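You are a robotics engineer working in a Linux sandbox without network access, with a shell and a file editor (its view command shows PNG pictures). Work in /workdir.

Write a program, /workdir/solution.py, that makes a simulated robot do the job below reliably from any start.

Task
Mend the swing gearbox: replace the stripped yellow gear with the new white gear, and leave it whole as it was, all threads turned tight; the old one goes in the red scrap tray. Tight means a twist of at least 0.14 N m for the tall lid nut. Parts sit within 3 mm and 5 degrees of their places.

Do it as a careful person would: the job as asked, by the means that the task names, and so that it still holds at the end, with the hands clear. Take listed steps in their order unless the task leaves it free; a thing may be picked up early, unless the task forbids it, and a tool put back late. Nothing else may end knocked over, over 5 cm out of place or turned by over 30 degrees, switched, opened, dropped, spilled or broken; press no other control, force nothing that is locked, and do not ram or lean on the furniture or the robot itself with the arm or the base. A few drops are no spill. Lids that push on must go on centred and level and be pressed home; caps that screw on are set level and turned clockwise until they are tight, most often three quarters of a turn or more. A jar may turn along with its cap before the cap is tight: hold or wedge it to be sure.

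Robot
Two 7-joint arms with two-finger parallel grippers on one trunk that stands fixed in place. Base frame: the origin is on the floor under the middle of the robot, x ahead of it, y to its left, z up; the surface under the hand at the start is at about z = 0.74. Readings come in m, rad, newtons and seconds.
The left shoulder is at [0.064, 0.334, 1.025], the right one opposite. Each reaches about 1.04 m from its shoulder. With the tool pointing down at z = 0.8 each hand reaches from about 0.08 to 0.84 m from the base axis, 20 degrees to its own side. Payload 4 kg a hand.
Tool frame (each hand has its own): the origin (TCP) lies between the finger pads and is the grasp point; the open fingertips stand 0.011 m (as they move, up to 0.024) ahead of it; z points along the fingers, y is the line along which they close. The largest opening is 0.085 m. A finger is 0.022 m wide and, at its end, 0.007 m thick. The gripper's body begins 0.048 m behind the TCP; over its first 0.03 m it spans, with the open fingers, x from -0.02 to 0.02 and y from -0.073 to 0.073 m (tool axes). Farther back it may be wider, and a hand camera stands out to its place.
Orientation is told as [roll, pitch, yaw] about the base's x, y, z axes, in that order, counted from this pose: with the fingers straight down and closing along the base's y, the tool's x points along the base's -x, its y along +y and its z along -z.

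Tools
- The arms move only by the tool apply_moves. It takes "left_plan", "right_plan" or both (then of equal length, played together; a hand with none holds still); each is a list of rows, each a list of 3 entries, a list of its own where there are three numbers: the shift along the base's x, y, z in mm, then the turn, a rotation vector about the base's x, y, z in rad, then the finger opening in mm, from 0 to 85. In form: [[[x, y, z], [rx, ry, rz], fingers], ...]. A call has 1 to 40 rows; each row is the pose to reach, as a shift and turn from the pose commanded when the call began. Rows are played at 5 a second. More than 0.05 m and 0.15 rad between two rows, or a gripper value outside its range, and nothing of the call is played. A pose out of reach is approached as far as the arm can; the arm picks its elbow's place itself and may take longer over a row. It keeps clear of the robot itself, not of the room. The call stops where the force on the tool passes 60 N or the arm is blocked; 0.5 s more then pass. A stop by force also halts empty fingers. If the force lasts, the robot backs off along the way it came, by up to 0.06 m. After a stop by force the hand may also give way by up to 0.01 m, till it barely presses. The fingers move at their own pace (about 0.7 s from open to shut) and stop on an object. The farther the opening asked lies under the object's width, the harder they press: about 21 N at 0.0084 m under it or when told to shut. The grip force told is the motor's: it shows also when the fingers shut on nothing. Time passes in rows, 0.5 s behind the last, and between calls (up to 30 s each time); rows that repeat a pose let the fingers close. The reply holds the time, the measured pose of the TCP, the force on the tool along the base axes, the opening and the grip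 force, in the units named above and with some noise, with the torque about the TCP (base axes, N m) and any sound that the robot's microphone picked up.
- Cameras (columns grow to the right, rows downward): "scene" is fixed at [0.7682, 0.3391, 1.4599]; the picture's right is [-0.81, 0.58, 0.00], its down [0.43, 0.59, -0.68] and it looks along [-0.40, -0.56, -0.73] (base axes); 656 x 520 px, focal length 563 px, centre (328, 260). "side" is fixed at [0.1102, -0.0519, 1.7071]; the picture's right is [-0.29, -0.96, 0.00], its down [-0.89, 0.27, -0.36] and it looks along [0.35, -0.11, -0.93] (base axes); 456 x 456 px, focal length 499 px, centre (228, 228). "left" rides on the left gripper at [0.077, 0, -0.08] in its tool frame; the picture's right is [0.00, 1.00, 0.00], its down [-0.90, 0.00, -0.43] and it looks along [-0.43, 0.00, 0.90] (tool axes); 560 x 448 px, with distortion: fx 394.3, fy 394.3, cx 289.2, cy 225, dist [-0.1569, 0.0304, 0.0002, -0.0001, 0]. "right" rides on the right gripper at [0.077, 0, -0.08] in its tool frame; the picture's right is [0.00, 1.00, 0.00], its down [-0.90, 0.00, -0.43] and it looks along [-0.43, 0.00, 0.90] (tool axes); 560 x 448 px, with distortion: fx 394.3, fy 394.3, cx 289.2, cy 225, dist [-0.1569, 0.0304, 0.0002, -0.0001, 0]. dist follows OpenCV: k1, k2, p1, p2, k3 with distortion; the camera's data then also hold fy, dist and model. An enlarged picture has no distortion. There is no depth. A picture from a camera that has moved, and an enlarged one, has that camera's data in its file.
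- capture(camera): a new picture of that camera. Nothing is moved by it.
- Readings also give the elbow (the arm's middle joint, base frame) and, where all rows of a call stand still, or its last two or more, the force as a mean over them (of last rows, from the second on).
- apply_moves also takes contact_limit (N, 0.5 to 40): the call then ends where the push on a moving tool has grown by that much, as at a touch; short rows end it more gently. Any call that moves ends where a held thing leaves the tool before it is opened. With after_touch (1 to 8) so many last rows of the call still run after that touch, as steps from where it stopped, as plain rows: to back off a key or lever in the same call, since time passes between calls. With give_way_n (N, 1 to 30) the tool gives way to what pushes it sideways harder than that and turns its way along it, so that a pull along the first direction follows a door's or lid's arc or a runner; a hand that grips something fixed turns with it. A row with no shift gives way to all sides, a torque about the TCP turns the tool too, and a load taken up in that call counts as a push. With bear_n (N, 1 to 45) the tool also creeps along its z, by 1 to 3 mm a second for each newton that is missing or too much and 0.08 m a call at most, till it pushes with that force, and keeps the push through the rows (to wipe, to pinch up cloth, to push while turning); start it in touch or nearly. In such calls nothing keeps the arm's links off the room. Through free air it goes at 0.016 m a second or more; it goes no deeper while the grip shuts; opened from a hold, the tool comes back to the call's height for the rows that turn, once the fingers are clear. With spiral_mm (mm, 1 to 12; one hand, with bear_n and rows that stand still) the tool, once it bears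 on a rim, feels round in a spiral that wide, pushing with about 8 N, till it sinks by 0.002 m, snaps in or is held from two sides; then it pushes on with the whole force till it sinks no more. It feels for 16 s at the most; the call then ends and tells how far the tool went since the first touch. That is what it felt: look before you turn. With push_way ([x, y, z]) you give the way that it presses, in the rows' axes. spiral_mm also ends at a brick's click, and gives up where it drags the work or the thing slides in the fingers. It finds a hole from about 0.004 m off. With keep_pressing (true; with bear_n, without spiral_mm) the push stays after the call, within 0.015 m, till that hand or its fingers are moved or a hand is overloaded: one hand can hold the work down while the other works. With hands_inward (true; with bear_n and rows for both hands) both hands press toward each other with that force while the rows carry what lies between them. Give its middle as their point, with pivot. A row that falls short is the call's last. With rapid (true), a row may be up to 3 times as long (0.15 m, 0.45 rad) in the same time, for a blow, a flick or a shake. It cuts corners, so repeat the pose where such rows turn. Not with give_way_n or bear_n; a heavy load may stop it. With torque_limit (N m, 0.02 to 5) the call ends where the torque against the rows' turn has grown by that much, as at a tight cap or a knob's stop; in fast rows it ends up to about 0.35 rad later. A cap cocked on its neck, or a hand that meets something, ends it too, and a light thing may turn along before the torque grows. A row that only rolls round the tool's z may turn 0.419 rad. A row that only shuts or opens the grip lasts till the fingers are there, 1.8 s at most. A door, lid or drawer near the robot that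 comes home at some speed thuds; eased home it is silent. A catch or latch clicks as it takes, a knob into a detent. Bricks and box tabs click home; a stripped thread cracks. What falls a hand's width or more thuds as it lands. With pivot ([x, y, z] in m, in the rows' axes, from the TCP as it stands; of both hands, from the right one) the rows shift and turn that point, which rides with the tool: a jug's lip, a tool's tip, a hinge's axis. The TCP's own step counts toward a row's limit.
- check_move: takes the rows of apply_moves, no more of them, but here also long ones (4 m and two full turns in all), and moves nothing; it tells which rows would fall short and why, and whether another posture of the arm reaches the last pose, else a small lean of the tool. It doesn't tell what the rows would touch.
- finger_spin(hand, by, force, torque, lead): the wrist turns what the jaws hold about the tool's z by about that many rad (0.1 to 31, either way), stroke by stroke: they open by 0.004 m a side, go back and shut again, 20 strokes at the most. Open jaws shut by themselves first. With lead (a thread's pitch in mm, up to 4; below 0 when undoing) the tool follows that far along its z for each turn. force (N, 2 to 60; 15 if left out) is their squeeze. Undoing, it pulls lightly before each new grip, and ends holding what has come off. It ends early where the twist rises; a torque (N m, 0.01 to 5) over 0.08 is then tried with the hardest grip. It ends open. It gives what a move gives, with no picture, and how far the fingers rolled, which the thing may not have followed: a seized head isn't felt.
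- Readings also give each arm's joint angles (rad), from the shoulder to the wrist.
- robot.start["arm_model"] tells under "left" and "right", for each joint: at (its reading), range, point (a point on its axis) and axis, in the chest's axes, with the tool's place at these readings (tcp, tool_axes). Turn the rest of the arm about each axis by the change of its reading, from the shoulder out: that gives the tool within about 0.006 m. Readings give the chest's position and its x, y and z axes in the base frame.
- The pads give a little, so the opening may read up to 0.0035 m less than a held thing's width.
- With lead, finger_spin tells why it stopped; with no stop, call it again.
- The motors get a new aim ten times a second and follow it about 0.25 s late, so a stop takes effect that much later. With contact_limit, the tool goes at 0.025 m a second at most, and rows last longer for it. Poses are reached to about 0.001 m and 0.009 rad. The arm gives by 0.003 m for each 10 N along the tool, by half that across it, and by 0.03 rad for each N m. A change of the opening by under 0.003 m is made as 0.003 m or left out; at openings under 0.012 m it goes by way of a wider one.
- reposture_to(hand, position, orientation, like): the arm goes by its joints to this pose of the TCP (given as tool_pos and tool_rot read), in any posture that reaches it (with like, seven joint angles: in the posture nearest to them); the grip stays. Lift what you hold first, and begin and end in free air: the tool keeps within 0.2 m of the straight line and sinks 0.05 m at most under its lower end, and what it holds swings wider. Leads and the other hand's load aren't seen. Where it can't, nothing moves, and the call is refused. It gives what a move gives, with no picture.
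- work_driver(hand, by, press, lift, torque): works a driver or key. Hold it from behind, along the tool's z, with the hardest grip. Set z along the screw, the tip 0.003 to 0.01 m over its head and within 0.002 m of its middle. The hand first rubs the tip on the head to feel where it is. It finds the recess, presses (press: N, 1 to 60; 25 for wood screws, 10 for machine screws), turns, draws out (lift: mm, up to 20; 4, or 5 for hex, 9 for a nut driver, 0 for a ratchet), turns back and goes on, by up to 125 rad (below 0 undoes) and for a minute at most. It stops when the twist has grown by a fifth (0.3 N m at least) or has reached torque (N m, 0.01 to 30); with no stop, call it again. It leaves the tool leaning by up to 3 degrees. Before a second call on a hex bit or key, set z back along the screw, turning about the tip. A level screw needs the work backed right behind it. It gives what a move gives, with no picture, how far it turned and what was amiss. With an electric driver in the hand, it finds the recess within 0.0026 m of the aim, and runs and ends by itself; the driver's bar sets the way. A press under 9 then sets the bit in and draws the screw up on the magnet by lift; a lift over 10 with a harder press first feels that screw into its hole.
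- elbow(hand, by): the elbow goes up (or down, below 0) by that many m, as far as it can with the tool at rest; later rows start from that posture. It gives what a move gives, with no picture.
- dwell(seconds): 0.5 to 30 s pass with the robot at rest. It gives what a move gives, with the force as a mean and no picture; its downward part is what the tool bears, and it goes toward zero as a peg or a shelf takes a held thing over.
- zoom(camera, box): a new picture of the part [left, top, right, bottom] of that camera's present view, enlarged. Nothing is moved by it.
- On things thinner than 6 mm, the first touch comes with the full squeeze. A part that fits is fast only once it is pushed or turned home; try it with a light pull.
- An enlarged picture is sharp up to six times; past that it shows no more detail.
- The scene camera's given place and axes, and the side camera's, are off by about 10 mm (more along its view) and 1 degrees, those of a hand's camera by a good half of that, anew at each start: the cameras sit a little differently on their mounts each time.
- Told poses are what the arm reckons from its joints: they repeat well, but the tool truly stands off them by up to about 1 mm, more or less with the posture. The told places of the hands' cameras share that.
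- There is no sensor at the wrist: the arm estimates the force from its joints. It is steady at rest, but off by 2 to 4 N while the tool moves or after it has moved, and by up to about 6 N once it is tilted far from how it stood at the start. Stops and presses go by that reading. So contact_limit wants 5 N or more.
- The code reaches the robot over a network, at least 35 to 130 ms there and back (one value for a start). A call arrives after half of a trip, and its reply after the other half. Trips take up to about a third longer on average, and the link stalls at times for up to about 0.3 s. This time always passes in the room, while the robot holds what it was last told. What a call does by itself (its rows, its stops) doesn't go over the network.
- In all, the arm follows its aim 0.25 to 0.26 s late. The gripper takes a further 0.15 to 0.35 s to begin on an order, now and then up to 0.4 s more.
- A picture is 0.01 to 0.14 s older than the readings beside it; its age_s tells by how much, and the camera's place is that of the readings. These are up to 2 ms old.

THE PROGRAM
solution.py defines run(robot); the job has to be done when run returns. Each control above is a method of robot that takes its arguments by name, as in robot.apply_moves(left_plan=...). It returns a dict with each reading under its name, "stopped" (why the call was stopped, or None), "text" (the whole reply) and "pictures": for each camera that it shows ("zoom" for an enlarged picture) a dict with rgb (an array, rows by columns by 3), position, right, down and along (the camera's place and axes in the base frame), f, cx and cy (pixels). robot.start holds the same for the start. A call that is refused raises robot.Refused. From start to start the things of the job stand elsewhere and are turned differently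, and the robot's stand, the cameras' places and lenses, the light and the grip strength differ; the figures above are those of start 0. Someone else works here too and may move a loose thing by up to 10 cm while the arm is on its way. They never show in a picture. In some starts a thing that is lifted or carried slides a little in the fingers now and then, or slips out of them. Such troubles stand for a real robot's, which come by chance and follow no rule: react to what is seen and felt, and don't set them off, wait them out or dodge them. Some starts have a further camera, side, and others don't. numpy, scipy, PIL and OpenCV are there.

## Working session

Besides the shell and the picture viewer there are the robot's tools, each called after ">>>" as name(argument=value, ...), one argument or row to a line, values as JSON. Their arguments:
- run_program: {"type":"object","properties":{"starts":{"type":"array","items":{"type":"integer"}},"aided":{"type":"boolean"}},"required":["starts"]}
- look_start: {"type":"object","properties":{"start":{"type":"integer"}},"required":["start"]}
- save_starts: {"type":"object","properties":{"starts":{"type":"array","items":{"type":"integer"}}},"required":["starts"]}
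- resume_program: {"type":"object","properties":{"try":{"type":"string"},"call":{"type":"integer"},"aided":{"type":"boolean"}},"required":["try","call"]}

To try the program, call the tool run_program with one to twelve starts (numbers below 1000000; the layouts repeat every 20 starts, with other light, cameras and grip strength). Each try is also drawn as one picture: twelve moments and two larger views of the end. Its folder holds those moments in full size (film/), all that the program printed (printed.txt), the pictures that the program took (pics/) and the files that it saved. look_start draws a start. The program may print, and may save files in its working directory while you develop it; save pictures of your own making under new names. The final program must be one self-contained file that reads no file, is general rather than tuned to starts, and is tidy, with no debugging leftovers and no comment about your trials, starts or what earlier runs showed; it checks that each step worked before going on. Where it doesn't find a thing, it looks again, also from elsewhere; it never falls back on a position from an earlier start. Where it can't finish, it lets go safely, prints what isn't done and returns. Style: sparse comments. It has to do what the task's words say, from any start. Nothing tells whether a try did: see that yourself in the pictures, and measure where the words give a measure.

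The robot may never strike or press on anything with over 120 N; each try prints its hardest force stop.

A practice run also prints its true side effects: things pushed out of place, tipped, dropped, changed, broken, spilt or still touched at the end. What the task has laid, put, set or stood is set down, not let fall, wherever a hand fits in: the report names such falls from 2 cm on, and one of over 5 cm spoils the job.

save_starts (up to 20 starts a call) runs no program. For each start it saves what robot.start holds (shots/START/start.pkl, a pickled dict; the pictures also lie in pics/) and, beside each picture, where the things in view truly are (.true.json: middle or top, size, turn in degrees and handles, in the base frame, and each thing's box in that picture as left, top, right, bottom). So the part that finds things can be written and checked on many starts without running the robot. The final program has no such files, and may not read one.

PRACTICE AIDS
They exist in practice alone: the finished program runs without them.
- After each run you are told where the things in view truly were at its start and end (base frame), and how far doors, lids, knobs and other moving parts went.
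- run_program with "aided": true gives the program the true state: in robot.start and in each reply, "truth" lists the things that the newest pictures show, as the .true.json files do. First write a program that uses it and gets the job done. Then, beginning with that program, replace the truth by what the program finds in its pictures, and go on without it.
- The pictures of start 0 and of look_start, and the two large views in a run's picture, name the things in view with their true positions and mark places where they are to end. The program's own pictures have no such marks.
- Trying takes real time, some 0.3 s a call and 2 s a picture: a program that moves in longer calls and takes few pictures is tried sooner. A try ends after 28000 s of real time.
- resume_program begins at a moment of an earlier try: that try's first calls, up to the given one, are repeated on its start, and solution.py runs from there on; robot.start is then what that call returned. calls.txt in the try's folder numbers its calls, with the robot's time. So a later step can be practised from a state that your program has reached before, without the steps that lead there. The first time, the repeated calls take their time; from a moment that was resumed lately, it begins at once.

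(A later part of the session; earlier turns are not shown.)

>>> run_program(
  starts=[101,103,106,108,110,112,115,117],
  aided=true,
)

```text
start 101: the program ran to its end; ended at 1090 s after 505 calls; force stops 0; side effects: none; picture: runs/037_start101/film.png
truly, at the start (base frame, m): new white gear middle [0.489, 0.003, 0.757], turned 14.0 degrees; gearbox lid middle [0.39, -0.157, 0.816], turned -90.0 degrees; tall lid nut middle [0.39, -0.108, 0.822], turned -90.0 degrees; tall lid nut middle [0.39, -0.206, 0.822], turned -90.0 degrees; blue swing knob middle [0.39, -0.15, 0.851], turned -90.0 degrees; scrap top [0.461, -0.374, 0.744], turned -56.0 degrees; red scrap tray middle [0.461, -0.374, 0.754], turned -56.0 degrees; gearbox parts board middle [0.445, 0.107, 0.75], turned -115.0 degrees; table fan motor middle [0.439, -0.147, 0.795], turned -90.0 degrees; gearbox leaflet middle [0.725, -0.2, 0.873], turned -90.0 degrees
truly, at the end (base frame, m): new white gear middle [0.39, -0.15, 0.802], turned -122.0 degrees; gearbox lid middle [0.389, -0.157, 0.817], turned -90.0 degrees; tall lid nut middle [0.39, -0.108, 0.822], turned 14.0 degrees; tall lid nut middle [0.39, -0.206, 0.822], turned 48.0 degrees; blue swing knob middle [0.39, -0.15, 0.851], turned -36.0 degrees; stripped yellow gear middle [0.462, -0.374, 0.754], turned -4.0 degrees; scrap top [0.461, -0.374, 0.744], turned -56.0 degrees; table fan motor middle [0.439, -0.147, 0.795], turned -90.0 degrees; gearbox parts board middle [0.444, 0.107, 0.75], turned -115.0 degrees; red scrap tray middle [0.461, -0.374, 0.754], turned -56.0 degrees; gearbox leaflet middle [0.725, -0.2, 0.873], turned -90.0 degrees; red work shorts middle [0.437, 0.395, 0.767], its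 own corners (two of the hem, then the upper outer ends) [[0.48, 0.357, 0.741], [0.475, 0.484, 0.741], [0.477, 0.425, 0.753], [0.526, 0.395, 0.741]], the middle of its top edge [0.461, 0.536, 0.774], 24% lying open
The gearbox is mended and the old gear is in the tray.
t=1090 elbow -0.36 calls 505

start 103: the program ran to its end; ended at 1409 s after 656 calls; force stops 0; side effects: none; picture: runs/037_start103/film.png
truly, at the start (base frame, m): new white gear middle [0.332, 0.106, 0.758], turned 44.0 degrees; gearbox lid middle [0.39, -0.157, 0.816], turned -90.0 degrees; tall lid nut middle [0.39, -0.108, 0.822], turned -90.0 degrees; tall lid nut middle [0.39, -0.206, 0.822], turned -90.0 degrees; blue swing knob middle [0.39, -0.15, 0.851], turned -90.0 degrees; scrap top [0.344, -0.333, 0.744], turned -116.0 degrees; red scrap tray middle [0.344, -0.333, 0.754], turned -116.0 degrees; gearbox leaflet middle [0.718, -0.091, 0.873], turned -83.0 degrees; table fan motor middle [0.439, -0.147, 0.795], turned -90.0 degrees; gearbox parts board middle [0.422, 0.052, 0.75], turned -113.0 degrees
truly, at the end (base frame, m): new white gear middle [0.385, -0.167, 0.802], turned 13.0 degrees; gearbox lid middle [0.385, -0.174, 0.816], turned -86.0 degrees; tall lid nut middle [0.381, -0.125, 0.822], turned -4.0 degrees; tall lid nut middle [0.388, -0.223, 0.822], turned -10.0 degrees; blue swing knob middle [0.384, -0.167, 0.851], turned -72.0 degrees; stripped yellow gear middle [0.348, -0.334, 0.754], turned 1.0 degrees; scrap top [0.344, -0.333, 0.744], turned -116.0 degrees; table fan motor middle [0.433, -0.161, 0.795], turned -86.0 degrees; gearbox parts board middle [0.422, 0.052, 0.75], turned -113.0 degrees; red scrap tray middle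 [0.344, -0.333, 0.754], turned -116.0 degrees; gearbox leaflet middle [0.718, -0.091, 0.873], turned -83.0 degrees; red work shorts middle [0.437, 0.395, 0.767], its own corners (two of the hem, then the upper outer ends) [[0.48, 0.357, 0.741], [0.475, 0.484, 0.741], [0.478, 0.425, 0.753], [0.526, 0.395, 0.741]], the middle of its top edge [0.461, 0.536, 0.774], 24% lying open
The gearbox is mended and the old gear is in the tray.
t=1408 elbow -0.40 calls 656

start 106: the program ran to its end; ended at 1344 s after 638 calls; force stops 0; side effects: none; picture: runs/037_start106/film.png
truly, at the start (base frame, m): new white gear middle [0.296, 0.022, 0.762], turned -97.0 degrees; gearbox lid middle [0.39, -0.157, 0.816], turned -90.0 degrees; tall lid nut middle [0.39, -0.108, 0.822], turned -90.0 degrees; tall lid nut middle [0.39, -0.206, 0.822], turned -90.0 degrees; blue swing knob middle [0.39, -0.15, 0.851], turned -90.0 degrees; scrap top [0.301, -0.34, 0.744], turned -80.0 degrees; gearbox leaflet middle [0.741, -0.084, 0.873], turned -82.0 degrees; table fan motor middle [0.439, -0.147, 0.795], turned -90.0 degrees; red scrap tray middle [0.301, -0.34, 0.754], turned -80.0 degrees; gearbox parts board middle [0.333, 0.065, 0.75], turned -106.0 degrees
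truly, at the end (base frame, m): new white gear middle [0.39, -0.15, 0.802], turned -110.0 degrees; gearbox lid middle [0.39, -0.157, 0.816], turned -90.0 degrees; tall lid nut middle [0.39, -0.108, 0.822], turned -2.0 degrees; tall lid nut middle [0.39, -0.206, 0.822], turned -134.0 degrees; blue swing knob middle [0.39, -0.15, 0.851], turned -89.0 degrees; stripped yellow gear middle [0.334, -0.334, 0.754], turned 4.0 degrees; scrap top [0.301, -0.341, 0.744], turned -81.0 degrees; table fan motor middle [0.439, -0.147, 0.795], turned -90.0 degrees; gearbox parts board middle [0.334, 0.065, 0.75], turned -106.0 degrees; red scrap tray middle [0.301, -0.341, 0.754], turned -81.0 degrees; gearbox leaflet middle [0.741, -0.084, 0.873], turned -82.0 degrees; red work shorts middle [0.437, 0.395, 0.767], its own corners (two of the hem, then the upper outer ends) [[0.48, 0.357, 0.741], [0.475, 0.484, 0.741], [0.478, 0.425, 0.753], [0.526, 0.395, 0.741]], the middle of its top edge [0.461, 0.536, 0.774], 24% lying open
The arm keeps its posture.
The gearbox is mended and the old gear is in the tray.
t=1344 elbow -0.55 calls 637

start 108: the program ran to its end; ended at 4192 s after 2001 calls; force stops 0; side effects: none; picture: runs/037_start108/film.png
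truly, at the start (base frame, m): new white gear middle [0.565, 0.09, 0.762], turned -43.0 degrees; gearbox lid middle [0.39, -0.157, 0.816], turned -90.0 degrees; tall lid nut middle [0.39, -0.108, 0.822], turned -90.0 degrees; tall lid nut middle [0.39, -0.206, 0.822], turned -90.0 degrees; blue swing knob middle [0.39, -0.15, 0.851], turned -90.0 degrees; scrap top [0.439, -0.316, 0.744], turned -79.0 degrees; table fan motor middle [0.439, -0.147, 0.795], turned -90.0 degrees; gearbox parts board middle [0.464, 0.077, 0.75], turned -59.0 degrees; red scrap tray middle [0.439, -0.316, 0.754], turned -79.0 degrees; gearbox leaflet middle [0.723, -0.125, 0.873], turned -93.0 degrees
truly, at the end (base frame, m): black crank gear middle [0.39, -0.177, 0.8], turned -90.0 degrees; new white gear middle [0.39, -0.15, 0.802], turned 90.0 degrees; gearbox lid middle [0.465, 0.068, 0.77], turned -58.0 degrees; tall lid nut middle [0.496, 0.145, 0.772], turned -64.0 degrees; tall lid nut middle [0.539, 0.072, 0.772], turned -107.0 degrees; blue swing knob middle [0.394, 0.075, 0.764], turned -179.0 degrees; stripped yellow gear middle [0.44, -0.316, 0.754], turned 6.0 degrees; scrap top [0.439, -0.316, 0.744], turned -79.0 degrees; table fan motor middle [0.439, -0.147, 0.795], turned -90.0 degrees; red scrap tray middle [0.439, -0.316, 0.754], turned -79.0 degrees; gearbox parts board middle [0.464, 0.077, 0.75], turned -59.0 degrees; gearbox leaflet middle [0.723, -0.125, 0.873], turned -93.0 degrees; red work shorts middle [0.437, 0.395, 0.767], its own corners (two of the hem, then the upper outer ends) [[0.48, 0.357, 0.741], [0.475, 0.484, 0.741], [0.478, 0.425, 0.753], [0.526, 0.395, 0.741]], the middle of its top edge [0.461, 0.536, 0.774], 24% lying open
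Stopped: the spring could not be taken. Not done: fit the spring, fit the lid, fit the lid nut, fit the lid nut, fit the knob
t=4192 elbow -0.42 calls 2001

start 110: the program ran to its end; ended at 1570 s after 740 calls; force stops 0; side effects: none; picture: runs/037_start110/film.png
truly, at the start (base frame, m): new white gear middle [0.281, 0.013, 0.762], turned -148.0 degrees; gearbox lid middle [0.39, -0.207, 0.816], turned -90.0 degrees; tall lid nut middle [0.39, -0.158, 0.822], turned -90.0 degrees; tall lid nut middle [0.39, -0.256, 0.822], turned -90.0 degrees; blue swing knob middle [0.39, -0.2, 0.851], turned -90.0 degrees; scrap top [0.359, -0.409, 0.744], turned -85.0 degrees; red scrap tray middle [0.359, -0.409, 0.754], turned -85.0 degrees; table fan motor middle [0.439, -0.197, 0.795], turned -90.0 degrees; gearbox leaflet middle [0.728, -0.214, 0.873], turned -94.0 degrees; gearbox parts board middle [0.359, -0.015, 0.75], turned -106.0 degrees
truly, at the end (base frame, m): new white gear middle [0.39, -0.2, 0.802], turned -154.0 degrees; gearbox lid middle [0.39, -0.207, 0.816], turned -90.0 degrees; tall lid nut middle [0.39, -0.158, 0.822], turned 16.0 degrees; tall lid nut middle [0.39, -0.256, 0.822], turned 15.0 degrees; blue swing knob middle [0.39, -0.2, 0.851], turned -90.0 degrees; stripped yellow gear middle [0.36, -0.406, 0.754], turned 0.0 degrees; scrap top [0.359, -0.409, 0.744], turned -85.0 degrees; table fan motor middle [0.439, -0.197, 0.795], turned -90.0 degrees; gearbox parts board middle [0.359, -0.015, 0.75], turned -106.0 degrees; gearbox leaflet middle [0.728, -0.214, 0.873], turned -94.0 degrees; red scrap tray middle [0.359, -0.409, 0.754], turned -85.0 degrees; red work shorts middle [0.437, 0.345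, 0.767], its own corners (two of the hem, then the upper outer ends) [[0.48, 0.307, 0.741], [0.475, 0.434, 0.741], [0.477, 0.375, 0.753], [0.526, 0.345, 0.741]], the middle of its top edge [0.461, 0.486, 0.774], 24% lying open
The gearbox is mended and the old gear is in the tray.
t=1570 elbow -0.38 calls 740

start 112: the program ran to its end; ended at 1421 s after 750 calls; force stops 0; side effects: none; picture: runs/037_start112/film.png
truly, at the start (base frame, m): new white gear middle [0.297, -0.184, 0.75], turned 138.0 degrees; gearbox lid middle [0.39, -0.157, 0.816], turned -90.0 degrees; tall lid nut middle [0.39, -0.108, 0.822], turned -90.0 degrees; tall lid nut middle [0.39, -0.206, 0.822], turned -90.0 degrees; blue swing knob middle [0.39, -0.15, 0.851], turned -90.0 degrees; scrap top [0.455, -0.352, 0.744], turned -96.0 degrees; gearbox leaflet middle [0.686, -0.092, 0.873], turned -104.0 degrees; table fan motor middle [0.439, -0.147, 0.795], turned -90.0 degrees; gearbox parts board middle [0.355, 0.035, 0.75], turned -90.0 degrees; red scrap tray middle [0.455, -0.352, 0.754], turned -96.0 degrees
truly, at the end (base frame, m): black crank gear middle [0.39, -0.177, 0.8], turned -90.0 degrees; new white gear middle [0.39, -0.15, 0.802], turned 140.0 degrees; clutch spring middle [0.379, -0.128, 0.804], turned -152.0 degrees; gearbox lid middle [0.355, 0.028, 0.77], turned -90.0 degrees; tall lid nut middle [0.417, 0.077, 0.772], turned -67.0 degrees; tall lid nut middle [0.416, -0.007, 0.772], turned -65.0 degrees; blue swing knob middle [0.293, 0.069, 0.764], turned -113.0 degrees; stripped yellow gear middle [0.456, -0.353, 0.754], turned 5.0 degrees; scrap top [0.455, -0.352, 0.744], turned -96.0 degrees; table fan motor middle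 [0.439, -0.147, 0.795], turned -90.0 degrees; gearbox parts board middle [0.355, 0.035, 0.75], turned -90.0 degrees; gearbox leaflet middle [0.686, -0.092, 0.873], turned -104.0 degrees; red scrap tray middle [0.455, -0.352, 0.754], turned -96.0 degrees; red work shorts middle [0.437, 0.395, 0.767], its own corners (two of the hem, then the upper outer ends) [[0.48, 0.357, 0.741], [0.475, 0.484, 0.741], [0.477, 0.425, 0.753], [0.526, 0.395, 0.741]], the middle of its top edge [0.461, 0.536, 0.774], 24% lying open
Stopped: the spring could not be taken. Not done: fit the spring, fit the lid, fit the lid nut, fit the lid nut, fit the knob
t=1421 elbow -0.42 calls 750

start 115: the program ran to its end; ended at 1036 s after 466 calls; force stops 0; side effects: none; picture: runs/037_start115/film.png
truly, at the start (base frame, m): new white gear middle [0.413, -0.002, 0.762], turned -17.0 degrees; gearbox lid middle [0.39, -0.157, 0.816], turned -90.0 degrees; tall lid nut middle [0.39, -0.108, 0.822], turned -90.0 degrees; tall lid nut middle [0.39, -0.206, 0.822], turned -90.0 degrees; blue swing knob middle [0.39, -0.15, 0.851], turned -90.0 degrees; scrap top [0.483, -0.378, 0.744], turned -80.0 degrees; red scrap tray middle [0.483, -0.378, 0.754], turned -80.0 degrees; gearbox leaflet middle [0.705, -0.078, 0.873], turned -87.0 degrees; table fan motor middle [0.439, -0.147, 0.795], turned -90.0 degrees; gearbox parts board middle [0.397, 0.056, 0.75], turned -78.0 degrees
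truly, at the end (base frame, m): new white gear middle [0.39, -0.15, 0.802], turned -23.0 degrees; gearbox lid middle [0.39, -0.157, 0.816], turned -90.0 degrees; tall lid nut middle [0.39, -0.108, 0.822], turned 14.0 degrees; tall lid nut middle [0.39, -0.206, 0.822], turned -68.0 degrees; blue swing knob middle [0.39, -0.15, 0.851], turned -90.0 degrees; stripped yellow gear middle [0.483, -0.377, 0.754], turned 4.0 degrees; scrap top [0.483, -0.378, 0.744], turned -80.0 degrees; table fan motor middle [0.439, -0.147, 0.795], turned -90.0 degrees; gearbox parts board middle [0.397, 0.057, 0.75], turned -78.0 degrees; gearbox leaflet middle [0.705, -0.078, 0.873], turned -87.0 degrees; red scrap tray middle [0.483, -0.378, 0.754], turned -80.0 degrees; red work shorts middle [0.437, 0.395, 0.767], its own corners (two of the hem, then the upper outer ends) [[0.48, 0.357, 0.741], [0.475, 0.484, 0.741], [0.477, 0.425, 0.753], [0.526, 0.395, 0.741]], the middle of its top edge [0.461, 0.536, 0.774], 24% lying open
The gearbox is mended and the old gear is in the tray.
t=1036 elbow -0.34 calls 466

start 117: the program ran to its end; ended at 1103 s after 490 calls; force stops 0; side effects: none; picture: runs/037_start117/film.png
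truly, at the start (base frame, m): new white gear middle [0.369, 0.039, 0.756], turned 90.0 degrees; gearbox lid middle [0.39, -0.157, 0.816], turned -90.0 degrees; tall lid nut middle [0.39, -0.108, 0.822], turned -90.0 degrees; tall lid nut middle [0.39, -0.206, 0.822], turned -90.0 degrees; blue swing knob middle [0.39, -0.15, 0.851], turned -90.0 degrees; scrap top [0.494, -0.312, 0.744], turned -108.0 degrees; red scrap tray middle [0.494, -0.312, 0.754], turned -108.0 degrees; gearbox parts board middle [0.453, 0.099, 0.75], turned -102.0 degrees; table fan motor middle [0.439, -0.147, 0.795], turned -90.0 degrees; gearbox leaflet middle [0.747, -0.138, 0.873], turned -94.0 degrees
truly, at the end (base frame, m): new white gear middle [0.39, -0.15, 0.802], turned 9.0 degrees; gearbox lid middle [0.39, -0.158, 0.816], turned -90.0 degrees; tall lid nut middle [0.39, -0.108, 0.822], turned -7.0 degrees; tall lid nut middle [0.39, -0.206, 0.822], turned -7.0 degrees; blue swing knob middle [0.39, -0.15, 0.851], turned -92.0 degrees; stripped yellow gear middle [0.492, -0.311, 0.754], turned 9.0 degrees; scrap top [0.494, -0.312, 0.744], turned -108.0 degrees; table fan motor middle [0.439, -0.147, 0.795], turned -90.0 degrees; red scrap tray middle [0.494, -0.312, 0.754], turned -108.0 degrees; gearbox parts board middle [0.453, 0.099, 0.75], turned -103.0 degrees; gearbox leaflet middle [0.747, -0.138, 0.873], turned -94.0 degrees; red work shorts middle [0.437, 0.395, 0.767], its own corners (two of the hem, then the upper outer ends) [[0.48, 0.357, 0.741], [0.475, 0.484, 0.741], [0.478, 0.425, 0.753], [0.526, 0.395, 0.741]], the middle of its top edge [0.461, 0.536, 0.774], 24% lying open
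The gearbox is mended and the old gear is in the tray.
t=1103 elbow -0.40 calls 490
```

```bash
cd /workdir; cat dev/dg.py | head -30; for s in 101 103 106 108 110 112 115 117; do echo == $s; grep -n "left the tool\|-> seek\|choose_grasp.*False\|-> lay_down\|-> grip.*False\|-> put.*False\|repost\|CHECK" runs/037_start$s/log.txt | grep -v "apply_.*left the tool.*xx" | sed 's/apply_.*the held/held/' | cut -c1-170 | head -42; done
```

```text
import sys,re,glob
import numpy as np
for pat in sys.argv[1:]:
  for d in sorted(glob.glob('/workdir/runs/%s*'%pat)):
    try: L=open(d+'/log.txt').read().split('\n')
    except OSError: continue
    ev=[]; was=None; cur=''; spins=[]; fs=[]
    for l in L:
        m=re.match(r'\s*([\d.]+) #(\d+) (.*)',l)
        if not m:
            if 'Error' in l: ev.append(l[:100])
            continue
        n,s=m.group(2),re.sub(r'\s+',' ',m.group(3)).strip()
        if s.startswith(('put ','take ')): cur=s
        if 'left the tool' in s: ev.append(f'#{n} DROP[{cur}]')
        if s.startswith('seek') and int(n)>30 and 'new gear' not in s: ev.append(f'#{n} {s}')
        if s.startswith('-> seek') : ev.append(f'#{n} found {s.split("None")[1][:60]}') if int(n)>80 else None
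        if s.startswith('-> find_loose') and float(re.search(r' (\d\.\d\d) ',s).group(1))<0.45: ev.append(f'#{n} weak {s[14:34]}')
        if re.match(r'-> (grip|put|lower|unscrew|screw|sight|track|push_home) .*False',s): ev.append(f'#{n} {s[3:].split("False")[0]}NO')
        if s.startswith('lay_down') and int(n)>70: ev.append(f'#{n} {s}')
        if 'spiral_mm' in s:
            t=re.search(r'first touch: (\[.*?\])',s); ev.append(f'#{n} spiral[{cur[4:]}]'+(str([round(x*1000,1) for x in eval(t.group(1))]) if t else ''))
        if s.startswith('sight_held'): was=np.array(re.search(r'was \[(.*?)\]',s).group(1).split(),float)
        if s.startswith('-> sight_held'):
            now=np.array(re.search(r'local \[(.*?)\]',s).group(1).split(),float)
            if np.abs(now-was).max()>1.2: ev.append(f'#{n} slid[{cur[4:]}]{(now-was).round(1)}')
        if s.startswith('CHECK'): ev.append(f'#{n} check') if not ev or 'check' not in ev[-1] else None
        if s.startswith('repost') and int(n)>3: ev.append(f'#{n} repost')
        if s.startswith('finger'): fs.append(('S' if 'rose' in s else '-')+re.search(r"'torque': 0?([\d.]+)",s).group(1))
        if s.startswith('-> screw'): fs.append('|')
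== 101
10:   8.9 #2      repost 0  [ 389.7 -296.8 1076.8] [0.0, 0.347, 1.574] F [ 1.4  0.4 -0.8] Tz -0.25 w85.3 g0 ey-0.28 sw51 q7 -1.90
68:  59.8 #38   -> seek new gear None [490.66   7.78 749.38] r[0.52, -0.35, 0.156]
70:  59.8 #40   -> choose_grasp new gear hand [483.25  -7.55 778.91] r[0.042, 0.45, -1.942] w15 o29 proper False clr 0.8
104: 127.7 #55   -> lay_down new gear [[  -0.41   -0.91    0.06  275.38]
124: 139.6 #67   -> seek new gear None [ 274.06 -130.82  740.44] r[0.0, -0.0, 0.083]
146: 151.0 #76 HARNESS left the tool knob [391.74 -93.37 910.23]
208: 195.7 #111   -> seek knob None [388.45 -74.56 748.35] r[0.0, -0.0, -0.0]
533: 541.3 #243 HARNESS left the tool spring [ 389.09 -150.13  859.16]
558: 555.7 #255   -> seek spring None [ 389.95 -150.21  811.53] r[-0.001, 0.001, 0.0]
574: 569.1 #263 HARNESS left the tool spring [ 389.27 -150.11  877.97]
599: 584.0 #275   -> seek spring None [ 389.42 -150.14  811.32] r[-0.001, 0.001, 0.001]
== 103
9:  13.8 #2      repost 0  [ 390.2 -296.9 1076.6] [0.003, 0.347, 1.569] F [0.8 0.1 0. ] Tz -0.03 w85.3 g0 ey-0.28 sw51 q7 -1.90
68:  68.9 #38   -> seek new gear None [336.59 104.46 750.5 ] r[-0.385, -0.59, 0.18]
70:  68.9 #40     CHECK right hand would fall short: row 17, 18, 19, 20, 21 (row 17: the arm would meet the robot's body; short by 0.004 m and 0.157 rad; another posture 
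71:  68.9 #41     CHECK right hand would fall short: row 18, 19, 20 (row 18: the arm would meet the robot's body; short by 0.028 m and 0.0 rad; another posture of the arm
72:  68.9 #42     CHECK right hand would fall short: row 17, 18, 19, 20, 21, 22, 23 (row 17: the arm would meet the robot's body; short by 0.003 m and 0.105 rad; another 
106: 109.5 #58   -> lay_down new gear [[   0.07   -1.      0.    273.71]
126: 122.0 #70   -> seek new gear None [ 273.3  -147.85  740.77] r[0.0, 0.0, 0.245]
453: 468.4 #203 HARNESS left the tool spring [ 380.94 -109.86  899.76]
519: 525.5 #243   -> seek spring None [262.41 -67.04 746.03] r[1.511, -0.322, -0.054]
521: 525.5 #244   -> choose_grasp spring hand [260.37 -78.61 766.41] r[0.052, 0.0, 1.306] w14 o28 proper False clr 2.0
550: 562.4 #259   -> lay_down spring [[ -0.19  -0.91  -0.37 288.12]
577: 590.1 #278   -> seek spring None [292.04 -63.35 739.08] r[0.0, 0.0, -0.0]
599: 610.0 #289 HARNESS left the tool spring [350.84  46.29 870.98]
643: 639.6 #310   -> seek spring None [349.28  44.78 751.65] r[0.0, -0.0, -0.401]
1076: 982.1 #469 HARNESS left the tool lid nut [ 424.65 -107.77  928.64]
1139:1038.2 #505   -> seek lid nut None [ 397.38 -126.08  753.97] r[-1.417, 0.002, -0.006]
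1141:1038.2 #506   -> choose_grasp lid nut hand [397.71 -83.25 770.23] r[0.001, 1.05, 1.564] w20 o34 proper False clr 1.6
1174:1089.1 #521   -> lay_down lid nut [[  -0.39   -0.91    0.14  277.99]
1195:1104.2 #534   -> seek lid nut None [ 257.3  -107.33  745.95] r[1.29, 0.576, 0.008]
1197:1104.2 #535   -> choose_grasp lid nut hand [ 274.27 -137.33  770.23] r[0.159, -0.298, 1.95] w20 o34 proper False clr 2.2
1227:1140.9 #550   -> lay_down lid nut [[   0.03   -1.      0.06  275.81]
1253:1170.9 #568   -> seek lid nut None [ 274.73 -148.82  740.53] r[0.0, 0.001, -0.0]
== 106
9:   9.7 #2      repost 0  [ 390.5 -296.8 1076.9] [0.002, 0.351, 1.571] F [-0.9 -2.3  0. ] Tz 0.06 w85.3 g0 ey-0.27 sw55 q7 -1.89
68:  62.1 #38   -> seek new gear None [295.89  21.97 752.39] r[0.008, 0.001, 0.128]
101:  88.3 #56   -> seek new gear None [361.62  69.52 753.05] r[0.0, 0.0, 0.089]
136: 122.5 #72   -> lay_down new gear [[   0.07   -1.      0.    275.34]
156: 133.9 #84   -> seek new gear None [ 275.34 -150.04  740.84] r[0.0, -0.0, 0.193]
363: 406.5 #177 HARNESS left the tool lid nut [ 389.33 -199.21  928.21]
424: 451.2 #211   -> seek lid nut None [ 388.34 -371.58  746.15] r[-1.401, 0.285, 0.053]
426: 451.2 #212   -> choose_grasp lid nut hand [ 397.45 -337.64  771.13] r[-0.201, -0.296, -1.66] w20 o26 proper False clr 1.7
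458: 489.8 #227   -> lay_down lid nut [[ -0.19  -0.91  -0.37 246.9 ]
480: 506.6 #241   -> seek lid nut None [ 335.54 -269.32  745.8 ] r[-1.137, 0.837, -0.034]
482: 506.6 #242   -> choose_grasp lid nut hand [ 357.8  -244.07  767.58] r[-0.11, 0.0, -2.222] w20 o34 proper False clr 1.4
517: 546.1 #258   -> lay_down lid nut [[   0.07   -1.      0.    454.02]
523: 556.6 #260      repost 0  [ 400.1 -129.8 1029.9] [0.003, -0.003, 1.569] F [-0.2 -2.2 -0.5] Tz 0.06 w34.0 g0 ey-0.26 sw45 q7 -1.98 hardest press of base, trunk or arm
539: 567.5 #272   -> seek lid nut None [ 455.92 -289.95  745.89] r[1.41, -0.017, -0.064]
541: 567.5 #273   -> choose_grasp lid nut hand [ 454.14 -310.42  768.59] r[-0.012, -0.3, 1.499] w11 o25 proper False clr 2.0
573: 606.0 #288   -> lay_down lid nut [[ -0.36  -0.6   -0.71 239.19]
597: 629.1 #303   -> seek lid nut None [253.87 -68.99 740.56] r[-0.001, -0.0, -0.0]
619: 650.7 #315      repost 0  [ 400.1 -130.5 1029.8] [0.002, 0.004, 1.569] F [-0.2  0.1 -0.6] Tz 0.06 w19.6 g29 ey-0.25 sw49 q7 -1.97 hardest press of base, trunk or arm
979: 834.7 #435 HARNESS left the tool lid [331.66  57.44 909.02]
1019: 871.6 #459   -> seek lid None [340.22  43.54 752.51] r[0.001, 0.001, -0.234]
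1021: 871.6 #460   -> choose_grasp lid hand [338.6   36.72 774.68] r[-0.001, 0.0, 2.907] w74 o85 proper False clr 5.3
1049: 915.7 #475   -> lay_down lid [[   0.07   -1.      0.    255.15]
1069: 931.7 #487   -> seek lid None [ 261.74 -130.23  740.39] r[0.0, 0.0, -1.647]
== 108
10:   6.6 #2      repost 0  [ 390.2 -296.1 1076.8] [0.002, 0.354, 1.574] F [-0.7 -0.3  0.1] Tz 0.02 w85.3 g0 ey-0.28 sw54 q7 -1.89
66:  60.1 #38   -> seek new gear None [564.71  90.75 752.75] r[0.001, -0.0, 0.202]
68:  60.1 #40   -> choose_grasp new gear hand [561.83  91.68 786.73] r[0.001, -0.15, -0.321] w15 o29 proper False clr 1.0
102: 131.5 #55   -> lay_down new gear [[  -0.41   -0.91    0.06  277.06]
122: 144.1 #67   -> seek new gear None [ 275.72 -128.67  740.65] r[0.0, 0.0, 0.273]
331: 423.1 #160 HARNESS left the tool lid nut [ 399.52 -187.46  928.12]
391: 465.5 #193   -> seek lid nut None [ 503.58 -246.91  746.44] r[-0.419, -1.326, 0.047]
393: 465.5 #194   -> choose_grasp lid nut hand [ 466.62 -236.28  772.52] r[0.043, 0.0, 2.891] w20 o26 proper False clr -1.9
405: 503.8 #201   -> grip lid nut False [ 503.87 -247.1   746.  ] r[-0.409, -1.322, 0.04]
424: 523.1 #215   -> seek lid nut None [ 504.04 -247.24  746.14] r[-0.431, -1.36, 0.041]
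425: 523.1 #216   -> choose_grasp lid nut hand [ 487.44 -242.72  766.83] r[0.144, 0.0, 1.305] w40 o54 proper False clr 1.6
456: 569.2 #231   -> lay_down lid nut [[ -0.99  -0.14  -0.   255.42]
479: 589.8 #246   -> seek lid nut None [259.05  72.9  746.25] r[1.405, -0.287, 0.05]
481: 589.8 #247   -> choose_grasp lid nut hand [254.98  39.34 768.1 ] r[0.061, -0.3, 1.402] w20 o34 proper False clr 1.9
512: 627.4 #262   -> lay_down lid nut [[ -0.19  -0.91  -0.37 268.51]
526: 647.7 #273      repost 0  [ 399.9 -130.1 1029.7] [0.002, -0.002, 1.572] F [-1.4  0.4 -0.8] Tz -0.19 w34.0 g0 ey-0.25 sw48 q7 -1.97
537: 653.7 #279   -> seek lid nut None [275.09 -29.11 739.55] r[0.001, -0.001, -0.0]
798: 799.5 #370 HARNESS left the tool new gear [ 390.87 -149.51  901.12]
823: 813.1 #382   -> seek new gear None [ 389.88 -149.39  792.46] r[0.001, -0.001, -0.041]
913: 865.3 #411 HARNESS left the tool spring [ 397.84 -116.27  899.41]
972: 935.5 #447      repost 0  [ 400.4 -130.1 1030.2] [0.004, 0.0, 1.572] F [-2.2  0.4 -1.6] Tz -0.04 w24.8 g0 ey-0.25 sw50 q7 -1.96
1094:1161.8 #550      repost 0  [ 400.1 -129.9 1029.7] [0.005, -0.002, 1.573] F [-0.4 -0.5 -1.1] Tz -0.28 w24.8 g0 ey-0.25 sw48 q7 -1.97
1159:1262.3 #604   -> seek spring None [ 393.04 -146.49  819.05] r[0.001, -0.0, -0.0]
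1270:1444.1 #686      repost 0  [ 400.2 -130.1 1030.2] [-0.002, 0.002, 1.571] F [-0.5  0.7  0.4] Tz -0.15 w36.8 g0 ey-0.25 sw49 q7 -1.97
1369:1640.2 #771      repost 0  [ 399.7 -129.8 1030.1] [0.003, 0.0, 1.571] F [-2.   1.7  0.4] Tz -0.29 w36.8 g0 ey-0.25 sw47 q7 -1.98
1446:1757.2 #835   -> seek spring None [440.26 115.58 750.1 ] r[0.223, 0.393, 0.001]
1447:1757.2 #836   -> choose_grasp spring hand [440.79 119.27 776.23] r[0.116, 0.0, 2.383] w14 o20 proper False clr -3.9
1463:1795.3 #845   -> grip spring False [441.35 115.25 750.39] r[0.22, 0.391, 0.003]
1571:1988.6 #937      repost 0  [ 400.1 -129.6 1030.5] [-0.002, -0.001, 1.572] F [-0.7  0.3 -0.5] Tz -0.1 w20.0 g0 ey-0.26 sw46 q7 -1.98
1704:2224.3 #1048   -> seek spring None [ 452.72 -120.81  753.95] r[-0.48, -1.477, 0.021]
1705:2224.3 #1049   -> choose_grasp spring hand [ 441.82 -116.42  774.28] r[-0.052, 0.0, -0.292] w14 o28 proper False clr -17.5
1767:2339.6 #1102      repost 0  [ 399.8 -129.4 1029.7] [0.0, 0.0, 1.573] F [-2.2  0.3  0.5] Tz 0.05 w40.0 g0 ey-0.25 sw48 q7 -1.97
1809:2402.0 #1135   -> seek spring None [ 399.98 -185.6   753.41] r[0.165, -1.569, -0.093]
1810:2402.0 #1136   -> choose_grasp spring hand [ 393.14 -185.68  773.62] r[-0.007, 0.0, 1.583] w14 o28 proper False clr -10.0
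1876:2536.9 #1189      repost 0  [ 400.1 -130.3 1030. ] [0.0, 0.0, 1.569] F [-1.1 -1.1  0.8] Tz -0.2 w40.0 g0 ey-0.26 sw47 q7 -1.98
1883:2560.5 #1196      repost 0  [ 399.6 -129.7 1030.3] [-0.002, -0.002, 1.576] F [-2.7  1.1  0.6] Tz -0.04 w40.0 g0 ey-0.25 sw49 q7 -1.97
2000:2764.5 #1297      repost 0  [ 399.8 -129.8 1030.3] [0.0, -0.002, 1.573] F [-1.1  0.  -0.8] Tz 0.05 w40.0 g0 ey-0.25 sw49 q7 -1.97
2051:2833.6 #1338   -> seek spring None [488.52  25.38 749.82] r[-0.183, 0.364, -0.005]
2066:2859.0 #1346   -> grip spring False [488.92  25.38 750.24] r[-0.179, 0.38, -0.031]
2169:3036.4 #1433      repost 0  [ 399.7 -129.2 1029.8] [0.003, 0.0, 1.571] F [-0.7  0.1  0.3] Tz 0.01 w24.8 g0 ey-0.25 sw49 q7 -1.97
2280:3219.8 #1526   -> seek spring None [ 439.78 -115.12  753.96] r[0.497, 1.53, -0.021]
2281:3219.8 #1527   -> choose_grasp spring hand [ 441.04 -116.66  773.92] r[-0.052, 0.0, 2.805] w14 o28 proper False clr -15.0
== 110
11:  12.3 #2      repost 0  [ 390.1 -296.4 1076.2] [-0.005, 0.349, 1.573] F [ 0.4 -1.7  1.1] Tz 0.09 w85.3 g0 ey-0.28 sw53 q7 -1.90
66:  66.2 #38   -> seek new gear None [279.9   13.1  751.75] r[0.0, 0.0, 0.093]
103: 102.2 #55   -> lay_down new gear [[   0.07   -1.      0.    274.16]
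123: 114.3 #67   -> seek new gear None [ 273.3  -159.42  740.01] r[-0.0, -0.0, 0.196]
445: 454.1 #200 HARNESS left the tool spring [ 389.33 -199.88  900.35]
561: 613.8 #285      repost 0  [ 400.  -129.9 1029.6] [0.004, -0.002, 1.569] F [-0.9  0.9  2.1] Tz 0.01 w25.2 g0 ey-0.25 sw48 q7 -1.97
619: 713.6 #334      repost 0  [ 400.1 -130.1 1030.2] [0.004, 0.003, 1.573] F [-0.1 -1.4 -0.7] Tz -0.16 w25.2 g0 ey-0.25 sw47 q7 -1.98
746: 915.9 #440   -> seek spring None [ 388.95 -175.62  791.68] r[0.092, 0.117, -0.004]
748: 915.9 #441   -> choose_grasp spring hand [ 388.2  -171.34  818.52] r[0.055, 0.0, 2.094] w14 o28 proper False clr -3.1
761: 957.2 #448   -> grip spring False [ 388.84 -175.45  791.63] r[0.097, 0.121, -0.008]
784: 983.6 #466   -> seek spring None [ 389.22 -198.67  809.94] r[0.216, -0.019, -0.002]
805:1007.0 #476 HARNESS left the tool spring [ 389.19 -203.31  874.83]
830:1021.2 #488   -> seek spring None [ 389.43 -200.03  811.31] r[0.001, 0.001, 0.007]
1120:1171.2 #582 HARNESS left the tool lid [ 389.47 -206.42  892.22]
1145:1184.9 #594   -> seek lid None [ 389.35 -199.87  798.24] r[0.0, 0.001, 0.007]
== 112
10:   9.8 #2      repost 0  [ 390.5 -296.6 1076.1] [-0.002, 0.351, 1.571] F [-1.5 -1.8 -0.2] Tz 0.15 w85.0 g0 ey-0.28 sw50 q7 -1.90
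66:  62.8 #38   -> seek new gear None [ 296.88 -183.81  740.35] r[0.0, -0.0, -0.067]
86:  74.9 #48 HARNESS left the tool knob [ 381.43 -129.98  910.33]
146: 115.9 #81   -> seek knob None [ 343.16 -132.4   765.55] r[-3.089, -0.574, -0.368]
148: 115.9 #82   -> choose_grasp knob hand [ 334.76 -130.15  767.07] r[-0.0, 0.45, 2.88] w20 o34 proper False clr 0.0
177: 178.6 #97   -> lay_down knob [[  -0.3    -0.91    0.28  259.63]
228: 239.5 #134   -> seek knob None [ 261.27 -124.14  748.13] r[-1.353, -0.601, -0.024]
230: 239.5 #135   -> choose_grasp knob hand [ 256.53 -107.54  768.67] r[-0.106, -0.299, -1.151] w20 o34 proper False clr 1.4
258: 285.0 #150   -> lay_down knob [[ -0.19  -0.91  -0.37 247.58]
279: 300.3 #163   -> seek knob None [ 254.68 -108.41  739.92] r[-0.0, -0.0, 0.0]
591: 640.6 #295 HARNESS left the tool spring [ 389.9  -150.18  881.97]
616: 656.2 #307   -> seek spring None [ 390.7  -149.88  811.13] r[0.002, -0.001, 0.002]
830: 769.7 #377 HARNESS left the tool spring [ 370.54 -120.46  899.8 ]
925: 887.3 #444      repost 0  [ 400.  -130.5 1029.9] [0.003, 0.007, 1.571] F [ 0.  -1.3 -0.4] Tz 0.02 w25.4 g0 ey-0.25 sw47 q7 -1.98
977: 982.5 #489      repost 0  [ 400.2 -130.  1030. ] [0.004, -0.002, 1.571] F [ 0.  -1.3 -0.9] Tz -0.06 w25.4 g0 ey-0.25 sw49 q7 -1.97
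1137:1210.3 #622   -> seek spring None [ 392.77 -146.92  819.43] r[0.002, -0.001, 0.003]
1156:1233.1 #632   -> grip spring False [ 392.76 -146.74  819.53] r[0.002, -0.0, 0.002]
1174:1245.4 #642   -> grip spring False [ 392.54 -146.8   819.4 ] r[0.002, -0.0, 0.002]
1193:1258.7 #652   -> grip spring False [ 392.5  -146.82  819.41] r[0.002, -0.0, 0.002]
1211:1271.7 #662   -> grip spring False [ 392.57 -146.3   819.38] r[0.002, -0.001, 0.003]
1228:1284.6 #672   -> grip spring False [ 392.39 -146.61  819.37] r[0.002, -0.001, 0.003]
1247:1296.9 #682   -> grip spring False [ 392.19 -147.02  819.33] r[0.002, -0.001, 0.002]
1265:1309.7 #692   -> grip spring False [ 391.93 -147.15  819.32] r[0.002, -0.001, 0.002]
1327:1386.5 #736      repost 0  [ 400.3 -130.  1029.8] [0.0, 0.0, 1.571] F [ 0.9 -1.3 -0.1] Tz -0.05 w36.7 g0 ey-0.25 sw49 q7 -1.97
1346:1404.3 #749   -> seek spring None [ 387.08 -130.54  753.76] r[0.162, 1.553, 0.096]
== 115
9:  13.7 #2      repost 0  [ 390.  -297.  1076.4] [0.002, 0.346, 1.567] F [ 1.1 -0.5 -0.6] Tz 0.13 w85.2 g0 ey-0.28 sw51 q7 -1.90
68:  66.4 #38   -> seek new gear None [412.99  -1.38 752.55] r[0.0, 0.0, 0.085]
104: 102.0 #55   -> lay_down new gear [[   0.07   -1.      0.    275.42]
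124: 114.0 #67   -> seek new gear None [ 275.36 -148.72  740.56] r[0.0, 0.0, 0.21]
662: 570.5 #268 HARNESS left the tool spring [ 390.52 -149.89  896.52]
687: 583.8 #280   -> seek spring None [ 390.02 -149.82  810.5 ] r[-0.0, -0.0, -0.006]
704: 598.2 #288 HARNESS left the tool spring [ 389.8  -149.72  873.22]
729: 613.6 #300   -> seek spring None [ 390.87 -150.13  810.46] r[-0.0, -0.001, -0.007]
== 117
10:   6.2 #2      repost 0  [ 389.6 -296.  1076.7] [-0.002, 0.347, 1.572] F [ 1.3 -2.   1.3] Tz -0.03 w85.1 g0 ey-0.28 sw53 q7 -1.89
74:  84.4 #44   -> seek new gear None [370.25  44.16 748.29] r[0.498, -0.229, 0.206]
104: 126.7 #57      repost 0  [ 399.9 -130.3 1029.9] [0.002, 0.0, 1.569] F [ 0.  -2.5 -1.4] Tz -0.05 w14.1 g36 ey-0.25 sw51 q7 -1.96
115: 140.9 #63   -> lay_down new gear [[   0.07   -1.      0.    275.05]
135: 152.7 #75   -> seek new gear None [ 275.04 -150.05  740.39] r[0.0, 0.0, 0.109]
454: 490.3 #206 HARNESS left the tool spring [ 389.86 -150.44  889.35]
479: 506.2 #218   -> seek spring None [ 390.24 -150.34  811.12] r[0.0, -0.001, -0.002]
686: 622.0 #288 HARNESS left the tool spring [386.64   3.1  900.2 ]
747: 665.5 #323   -> seek spring None [387.24 -26.8  739.3 ] r[0.0, 0.0, 0.0]
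```

```bash
cd /workdir; grep -n "hardest press" runs/037_*/log.txt runs/03[3-6]_*/log.txt | cut -d: -f1 | uniq -c; sed -n 424,525p runs/037_start106/log.txt | grep -v " fit \|look\|TRUE" | cut -c1-330
```

```text
    269 runs/037_start106/log.txt
 451.2 #211   -> seek lid nut None [ 388.34 -371.58  746.15] r[-1.401, 0.285, 0.053]
 451.2 #211 take lid nut
 451.2 #212   -> choose_grasp lid nut hand [ 397.45 -337.64  771.13] r[-0.201, -0.296, -1.66] w20 o26 proper False clr 1.7
 460.8 #213      apply_ 14  [ 406.2 -327.6  905.3] [-0.206, -0.293, -1.625] F [ 0.4 -1.1  0.6] Tz 0.09 w37.6 g0 ey-0.34 sw105 q7 1.00
 465.8 #214      apply_ 22 {'contact_limit': 10} [ 405.5 -328.3  803.9] [-0.208, -0.293, -1.628] F [ 0.6 -1.1 -0.7] Tz 0.0 w37.6 g0 ey-0.33 sw101 q7 0.88
 465.8 #216   -> track room True [ 390.17 -150.11  740.5 ] r[0.0, 0.0, 0.0]
 465.8 #216   -> sight lid nut True local [  -1.15 -222.48    5.32] r[-1.399, 0.274, 0.066]
 465.8 #216 grip lid nut
 467.6 #217      apply_ 2  [ 404.6 -327.9  804. ] [-0.195, -0.29, -1.616] F [ 0.5 -2.3 -0.7] Tz -0.07 w25.6 g0 ey-0.33 sw102 q7 0.88
 470.0 #218      apply_ 9 {'contact_limit': 7} [ 397.3 -338.1  770.6] [-0.197, -0.29, -1.618] F [ 0.8 -1.5 -0.1] Tz -0.14 w25.6 g0 ey-0.33 sw105 q7 0.84
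 471.4 #219      apply_ 2  [ 397.4 -338.2  770.7] [-0.197, -0.29, -1.611] F [ 0.4 -2.7  0.9] Tz -0.16 w20.0 g29 ey-0.33 sw105 q7 0.84
 472.8 #220      apply_ 4 {'contact_limit': 14} [ 397.3 -338.5  785.3] [-0.196, -0.29, -1.613] F [-0.3 -0.9 -0.2] Tz 0.01 w20.0 g29 ey-0.33 sw104 q7 0.86
 472.8 #220   -> grip lid nut True [ 388.88 -372.88  760.4 ] r[-1.4, 0.273, 0.063]
 472.8 #220   -> take lid nut None [ 388.88 -372.88  760.4 ] r[-1.4, 0.273, 0.063]
 472.8 #220 lay_down lid nut
 476.4 #222      apply_ 32  [ 399.3 -339.9  789.9] [-0.187, -0.297, -1.612] F [ 0.5 -2.4  0. ] Tz -0.07 w20.0 g29 ey-0.53 sw-101 q7 0.25 the right upper arm leant on something, up to 134 N hardest press of base, trunk or arm so far: 128 N stops so far: 1 stopped in row 1 (right hand): the arm was blocked (upper arm on something 
 477.6 #223      apply_ 3  [ 399.4 -340.4  813.5] [-0.189, -0.297, -1.613] F [ 0.5 -1.  -0.4] Tz -0.14 w20.0 g28 ey-0.53 sw-98 q7 0.28 the right upper arm leant on something, up to 15 N hardest press of base, trunk or arm so far: 128 N stops so far: 1
 481.4 #224      apply_ 40 {'contact_limit': 7} [ 377.8 -291.4  809.5] [-0.167, -0.115, -1.934] F [-0.1 -2.   0.2] Tz 0.04 w20.0 g30 ey-0.54 sw-114 q7 0.04 the right upper arm leant on something, up to 70 N hardest press of base, trunk or arm so far: 128 N stops so far: 2 stopped in row 12 (right hand): the arm was blocked (uppe
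 486.7 #225      apply_ 40 {'contact_limit': 6} [ 358.1 -250.1  805.8] [-0.148, 0.042, -2.229] F [ 0.  -0.8  0.2] Tz -0.08 w20.0 g30 ey-0.54 sw-120 q7 -0.28 the right upper arm leant on something, up to 64 N hardest press of base, trunk or arm so far: 128 N stops so far: 3 stopped in row 20 (right hand): the arm was blocked (upp
 488.1 #226      apply_ 2  [ 358.1 -250.1  805.7] [-0.148, 0.042, -2.229] F [-0.1 -1.1  0.8] Tz -0.09 w25.6 g0 ey-0.54 sw-120 q7 -0.28 hardest press of base, trunk or arm so far: 128 N stops so far: 3
 489.8 #227      apply_ 6  [ 362.  -255.8  850.6] [-0.147, 0.044, -2.23] F [ 1.2 -0.6  0.4] Tz 0.13 w25.6 g0 ey-0.55 sw-121 q7 -0.17 hardest press of base, trunk or arm so far: 128 N stops so far: 3
 489.8 #227   -> lay_down lid nut [[ -0.19  -0.91  -0.37 246.9 ]
 [  0.41  -0.42   0.81 -52.52]
 [ -0.89   0.     0.45 778.98]
 [  0.     0.     0.     1.  ]] [ 338.78 -266.37  770.66] r[-1.075, 0.185, -0.562]
 489.8 #227 seek lid nut
 491.1 #228      apply_ 22  [ 362.1 -251.7  897.6] [-0.147, 0.049, -2.235] F [-0.2 -1.3 -1.2] Tz -0.01 w25.6 g0 ey-0.55 sw-120 q7 -0.13 the right upper arm leant on something, up to 47 N hardest press of base, trunk or arm so far: 128 N stops so far: 4 stopped in row 4 (right hand): the arm was blocked; the commanded pose is now
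 492.2 #229      apply_ 3  [ 362.3 -251.9  922. ] [-0.148, 0.049, -2.234] F [ 0.1 -1.  -0.4] Tz 0.13 w25.6 g0 ey-0.55 sw-118 q7 -0.09 the right upper arm leant on something, up to 19 N hardest press of base, trunk or arm so far: 128 N stops so far: 4
 497.4 #230      apply_ 23  [ 350.4 -247.6 1055.7] [-0.003, 0.349, 1.571] F [-1.2 -1.4 -0.9] Tz 0.03 w25.6 g0 ey-0.22 sw114 q7 -1.88 hardest press of base, trunk or arm so far: 128 N stops so far: 4
 497.4 #232    find_part 0.67 [ 335.62 -269.16  745.54] r[-1.131, 0.833, -0.036] 0.4s
 500.7 #233      apply_ 7  [ 347.1 -218.   903.2] [0.0, 0.452, 1.567] F [-1.9 -3.1  0.5] Tz 0.02 w25.6 g0 ey-0.09 sw176 q7 -1.89 hardest press of base, trunk or arm so far: 128 N stops so far: 4
 503.0 #236      apply_ 7  [ 348.5 -295.9  902.1] [-0.002, -0.047, 1.576] F [ 0.6  0.3 -0.6] Tz -0.03 w25.6 g0 ey-0.24 sw99 q7 -1.19 hardest press of base, trunk or arm so far: 128 N stops so far: 4
 506.6 #239      apply_ 14  [ 383.  -253.1  903.9] [-0.002, -0.002, -3.138] F [ 0.4 -1.2 -0.4] Tz -0.1 w25.6 g0 ey-0.24 sw153 q7 0.09 hardest press of base, trunk or arm so far: 128 N stops so far: 4
 506.6 #241    find_part 0.57 [ 335.6  -269.42  745.95] r[-1.148, 0.842, -0.026] 1.0s
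 506.6 #241   -> find_loose lid nut 0.57 [ 335.54 -269.32  745.8 ] r[-1.137, 0.837, -0.034]
 506.6 #241   -> seek lid nut None [ 335.54 -269.32  745.8 ] r[-1.137, 0.837, -0.034]
 506.6 #241 take lid nut
 506.6 #242   -> choose_grasp lid nut hand [ 357.8  -244.07  767.58] r[-0.11, 0.0, -2.222] w20 o34 proper False clr 1.4
 513.0 #243      apply_ 8  [ 360.8 -246.7  899.9] [-0.108, 0.0, -2.215] F [ 0.3 -1.3 -0.5] Tz 0.02 w45.6 g0 ey-0.23 sw202 q7 1.14 hardest press of base, trunk or arm so far: 128 N stops so far: 4
 517.8 #244      apply_ 21 {'contact_limit': 10} [ 360.8 -246.7  802.1] [-0.108, 0.0, -2.218] F [ 0.3 -0.7 -1. ] Tz 0.05 w45.6 g0 ey-0.19 sw229 q7 1.46 hardest press of base, trunk or arm so far: 128 N stops so far: 4
 517.8 #246   -> track room True [ 390.17 -150.11  740.5 ] r[0.0, 0.0, 0.0]
 517.8 #246   -> sight lid nut True local [ -54.43 -119.74    5.93] r[-1.152, 0.848, -0.022]
 517.8 #246 grip lid nut
 519.2 #247      apply_ 2  [ 361.5 -245.8  802.5] [-0.106, -0.017, -2.21] F [-0.3 -0.9  0.3] Tz 0.11 w33.5 g0 ey-0.18 sw233 q7 1.44 hardest press of base, trunk or arm so far: 128 N stops so far: 4
 521.6 #248      apply_ 9 {'contact_limit': 7} [ 357.7 -244.   767.2] [-0.106, -0.017, -2.21] F [ 0.6 -0.3  0. ] Tz 0.2 w33.5 g0 ey-0.17 sw237 q7 1.58 hardest press of base, trunk or arm so far: 128 N stops so far: 4
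 522.9 #249      apply_ 2  [ 357.9 -244.2  767.3] [-0.106, -0.017, -2.21] F [0.4 0.  0. ] Tz 0.16 w19.6 g28 ey-0.17 sw237 q7 1.58 hardest press of base, trunk or arm so far: 128 N stops so far: 4
 524.3 #250      apply_ 4 {'contact_limit': 14} [ 357.8 -244.5  781.5] [-0.106, -0.017, -2.21] F [-0.9 -0.8 -0.3] Tz -0.11 w19.6 g28 ey-0.17 sw241 q7 1.54 hardest press of base, trunk or arm so far: 128 N stops so far: 4
 524.3 #250   -> grip lid nut True [ 335.64 -270.15  760.62] r[-1.152, 0.848, -0.022]
 524.3 #250   -> take lid nut None [ 335.64 -270.15  760.62] r[-1.152, 0.848, -0.022]
 524.3 #250 lay_down lid nut
 530.1 #252      apply_ 24  [ 399.9 -130.3 1029.9] [0.002, -0.002, 1.572] F [-0.9 -0.2 -1. ] Tz 0.07 w19.6 g27 ey-0.06 sw231 q7 -1.32 hardest press of base, trunk or arm so far: 128 N stops so far: 4
 532.9 #253      apply_ 7  [ 454.1 -323.1  901.9] [0.005, 0.002, 1.499] F [-0.8 -1.3 -1. ] Tz -0.06 w19.6 g28 ey-0.11 sw231 q7 -0.80 hardest press of base, trunk or arm so far: 128 N stops so far: 4
 538.1 #254      apply_ 23 {'contact_limit': 10} [ 454.5 -322.8  792.9] [0.005, 0.002, 1.499] F [-0.7 -0.2 -0.3] Tz 0.14 w19.6 g28 ey-0.10 sw237 q7 -0.63 hardest press of base, trunk or arm so far: 128 N stops so far: 4
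 539.5 #255      apply_ 4 {'contact_limit': 7} [ 454.5 -323.1  779.7] [0.005, 0.002, 1.499] F [-0.7 -2.5 -0.3] Tz 0.09 w19.6 g27 ey-0.10 sw236 q7 -0.62 hardest press of base, trunk or arm so far: 128 N stops so far: 4
 542.0 #256      apply_ 8 {'contact_limit': 6} [ 454.5 -323.   767.5] [0.005, 0.002, 1.499] F [ 0.2 -1.6  0.2] Tz 0.12 w19.6 g27 ey-0.10 sw235 q7 -0.59 hardest press of base, trunk or arm so far: 128 N stops so far: 4 stopped in row 8 (right hand): TOUCH lies on the row's line, as far along as the tool got
 544.3 #257      apply_ 2  [ 453.8 -323.8  766.5] [0.005, 0.002, 1.499] F [-0.5 -1.   0.1] Tz 0.05 w34.0 g0 ey-0.10 sw236 q7 -0.59 hardest press of base, trunk or arm so far: 128 N stops so far: 4
 546.1 #258      apply_ 6  [ 453.7 -323.7  811.9] [0.003, 0.002, 1.499] F [-0.4 -2.1 -0.6] Tz 0.04 w34.0 g0 ey-0.10 sw237 q7 -0.66 hardest press of base, trunk or arm so far: 128 N stops so far: 4
 546.1 #258   -> lay_down lid nut [[   0.07   -1.      0.    454.02]
 [   1.      0.07    0.   -323.52]
 [  -0.      0.      1.    767.44]
 [   0.      0.      0.      1.  ]] [ 456.98 -289.69  745.84] r[-1.222, 0.704, -2.69]
 546.1 #258 seek lid nut
 549.1 #259      apply_ 12  [ 399.7 -130.1 1029.4] [0.003, 0.002, 1.569] F [-1.3 -1.7 -0.8] Tz 0.0 w34.0 g0 ey-0.06 sw230 q7 -1.34 hardest press of base, trunk or arm so far: 128 N stops so far: 4
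 556.6 #260      repost 0  [ 400.1 -129.8 1029.9] [0.003, -0.003, 1.569] F [-0.2 -2.2 -0.5] Tz 0.06 w34.0 g0 ey-0.26 sw45 q7 -1.98 hardest press of base, trunk or arm so far: 128 N stops so far: 4
 558.7 #261      apply_ 8  [ 455.1 -303.9 1056.7] [0.0, 0.356, 1.574] F [-0.4 -2.   1.2] Tz -0.05 w34.0 g0 ey-0.25 sw66 q7 -1.79 hardest press of base, trunk or arm so far: 128 N stops so far: 4
```

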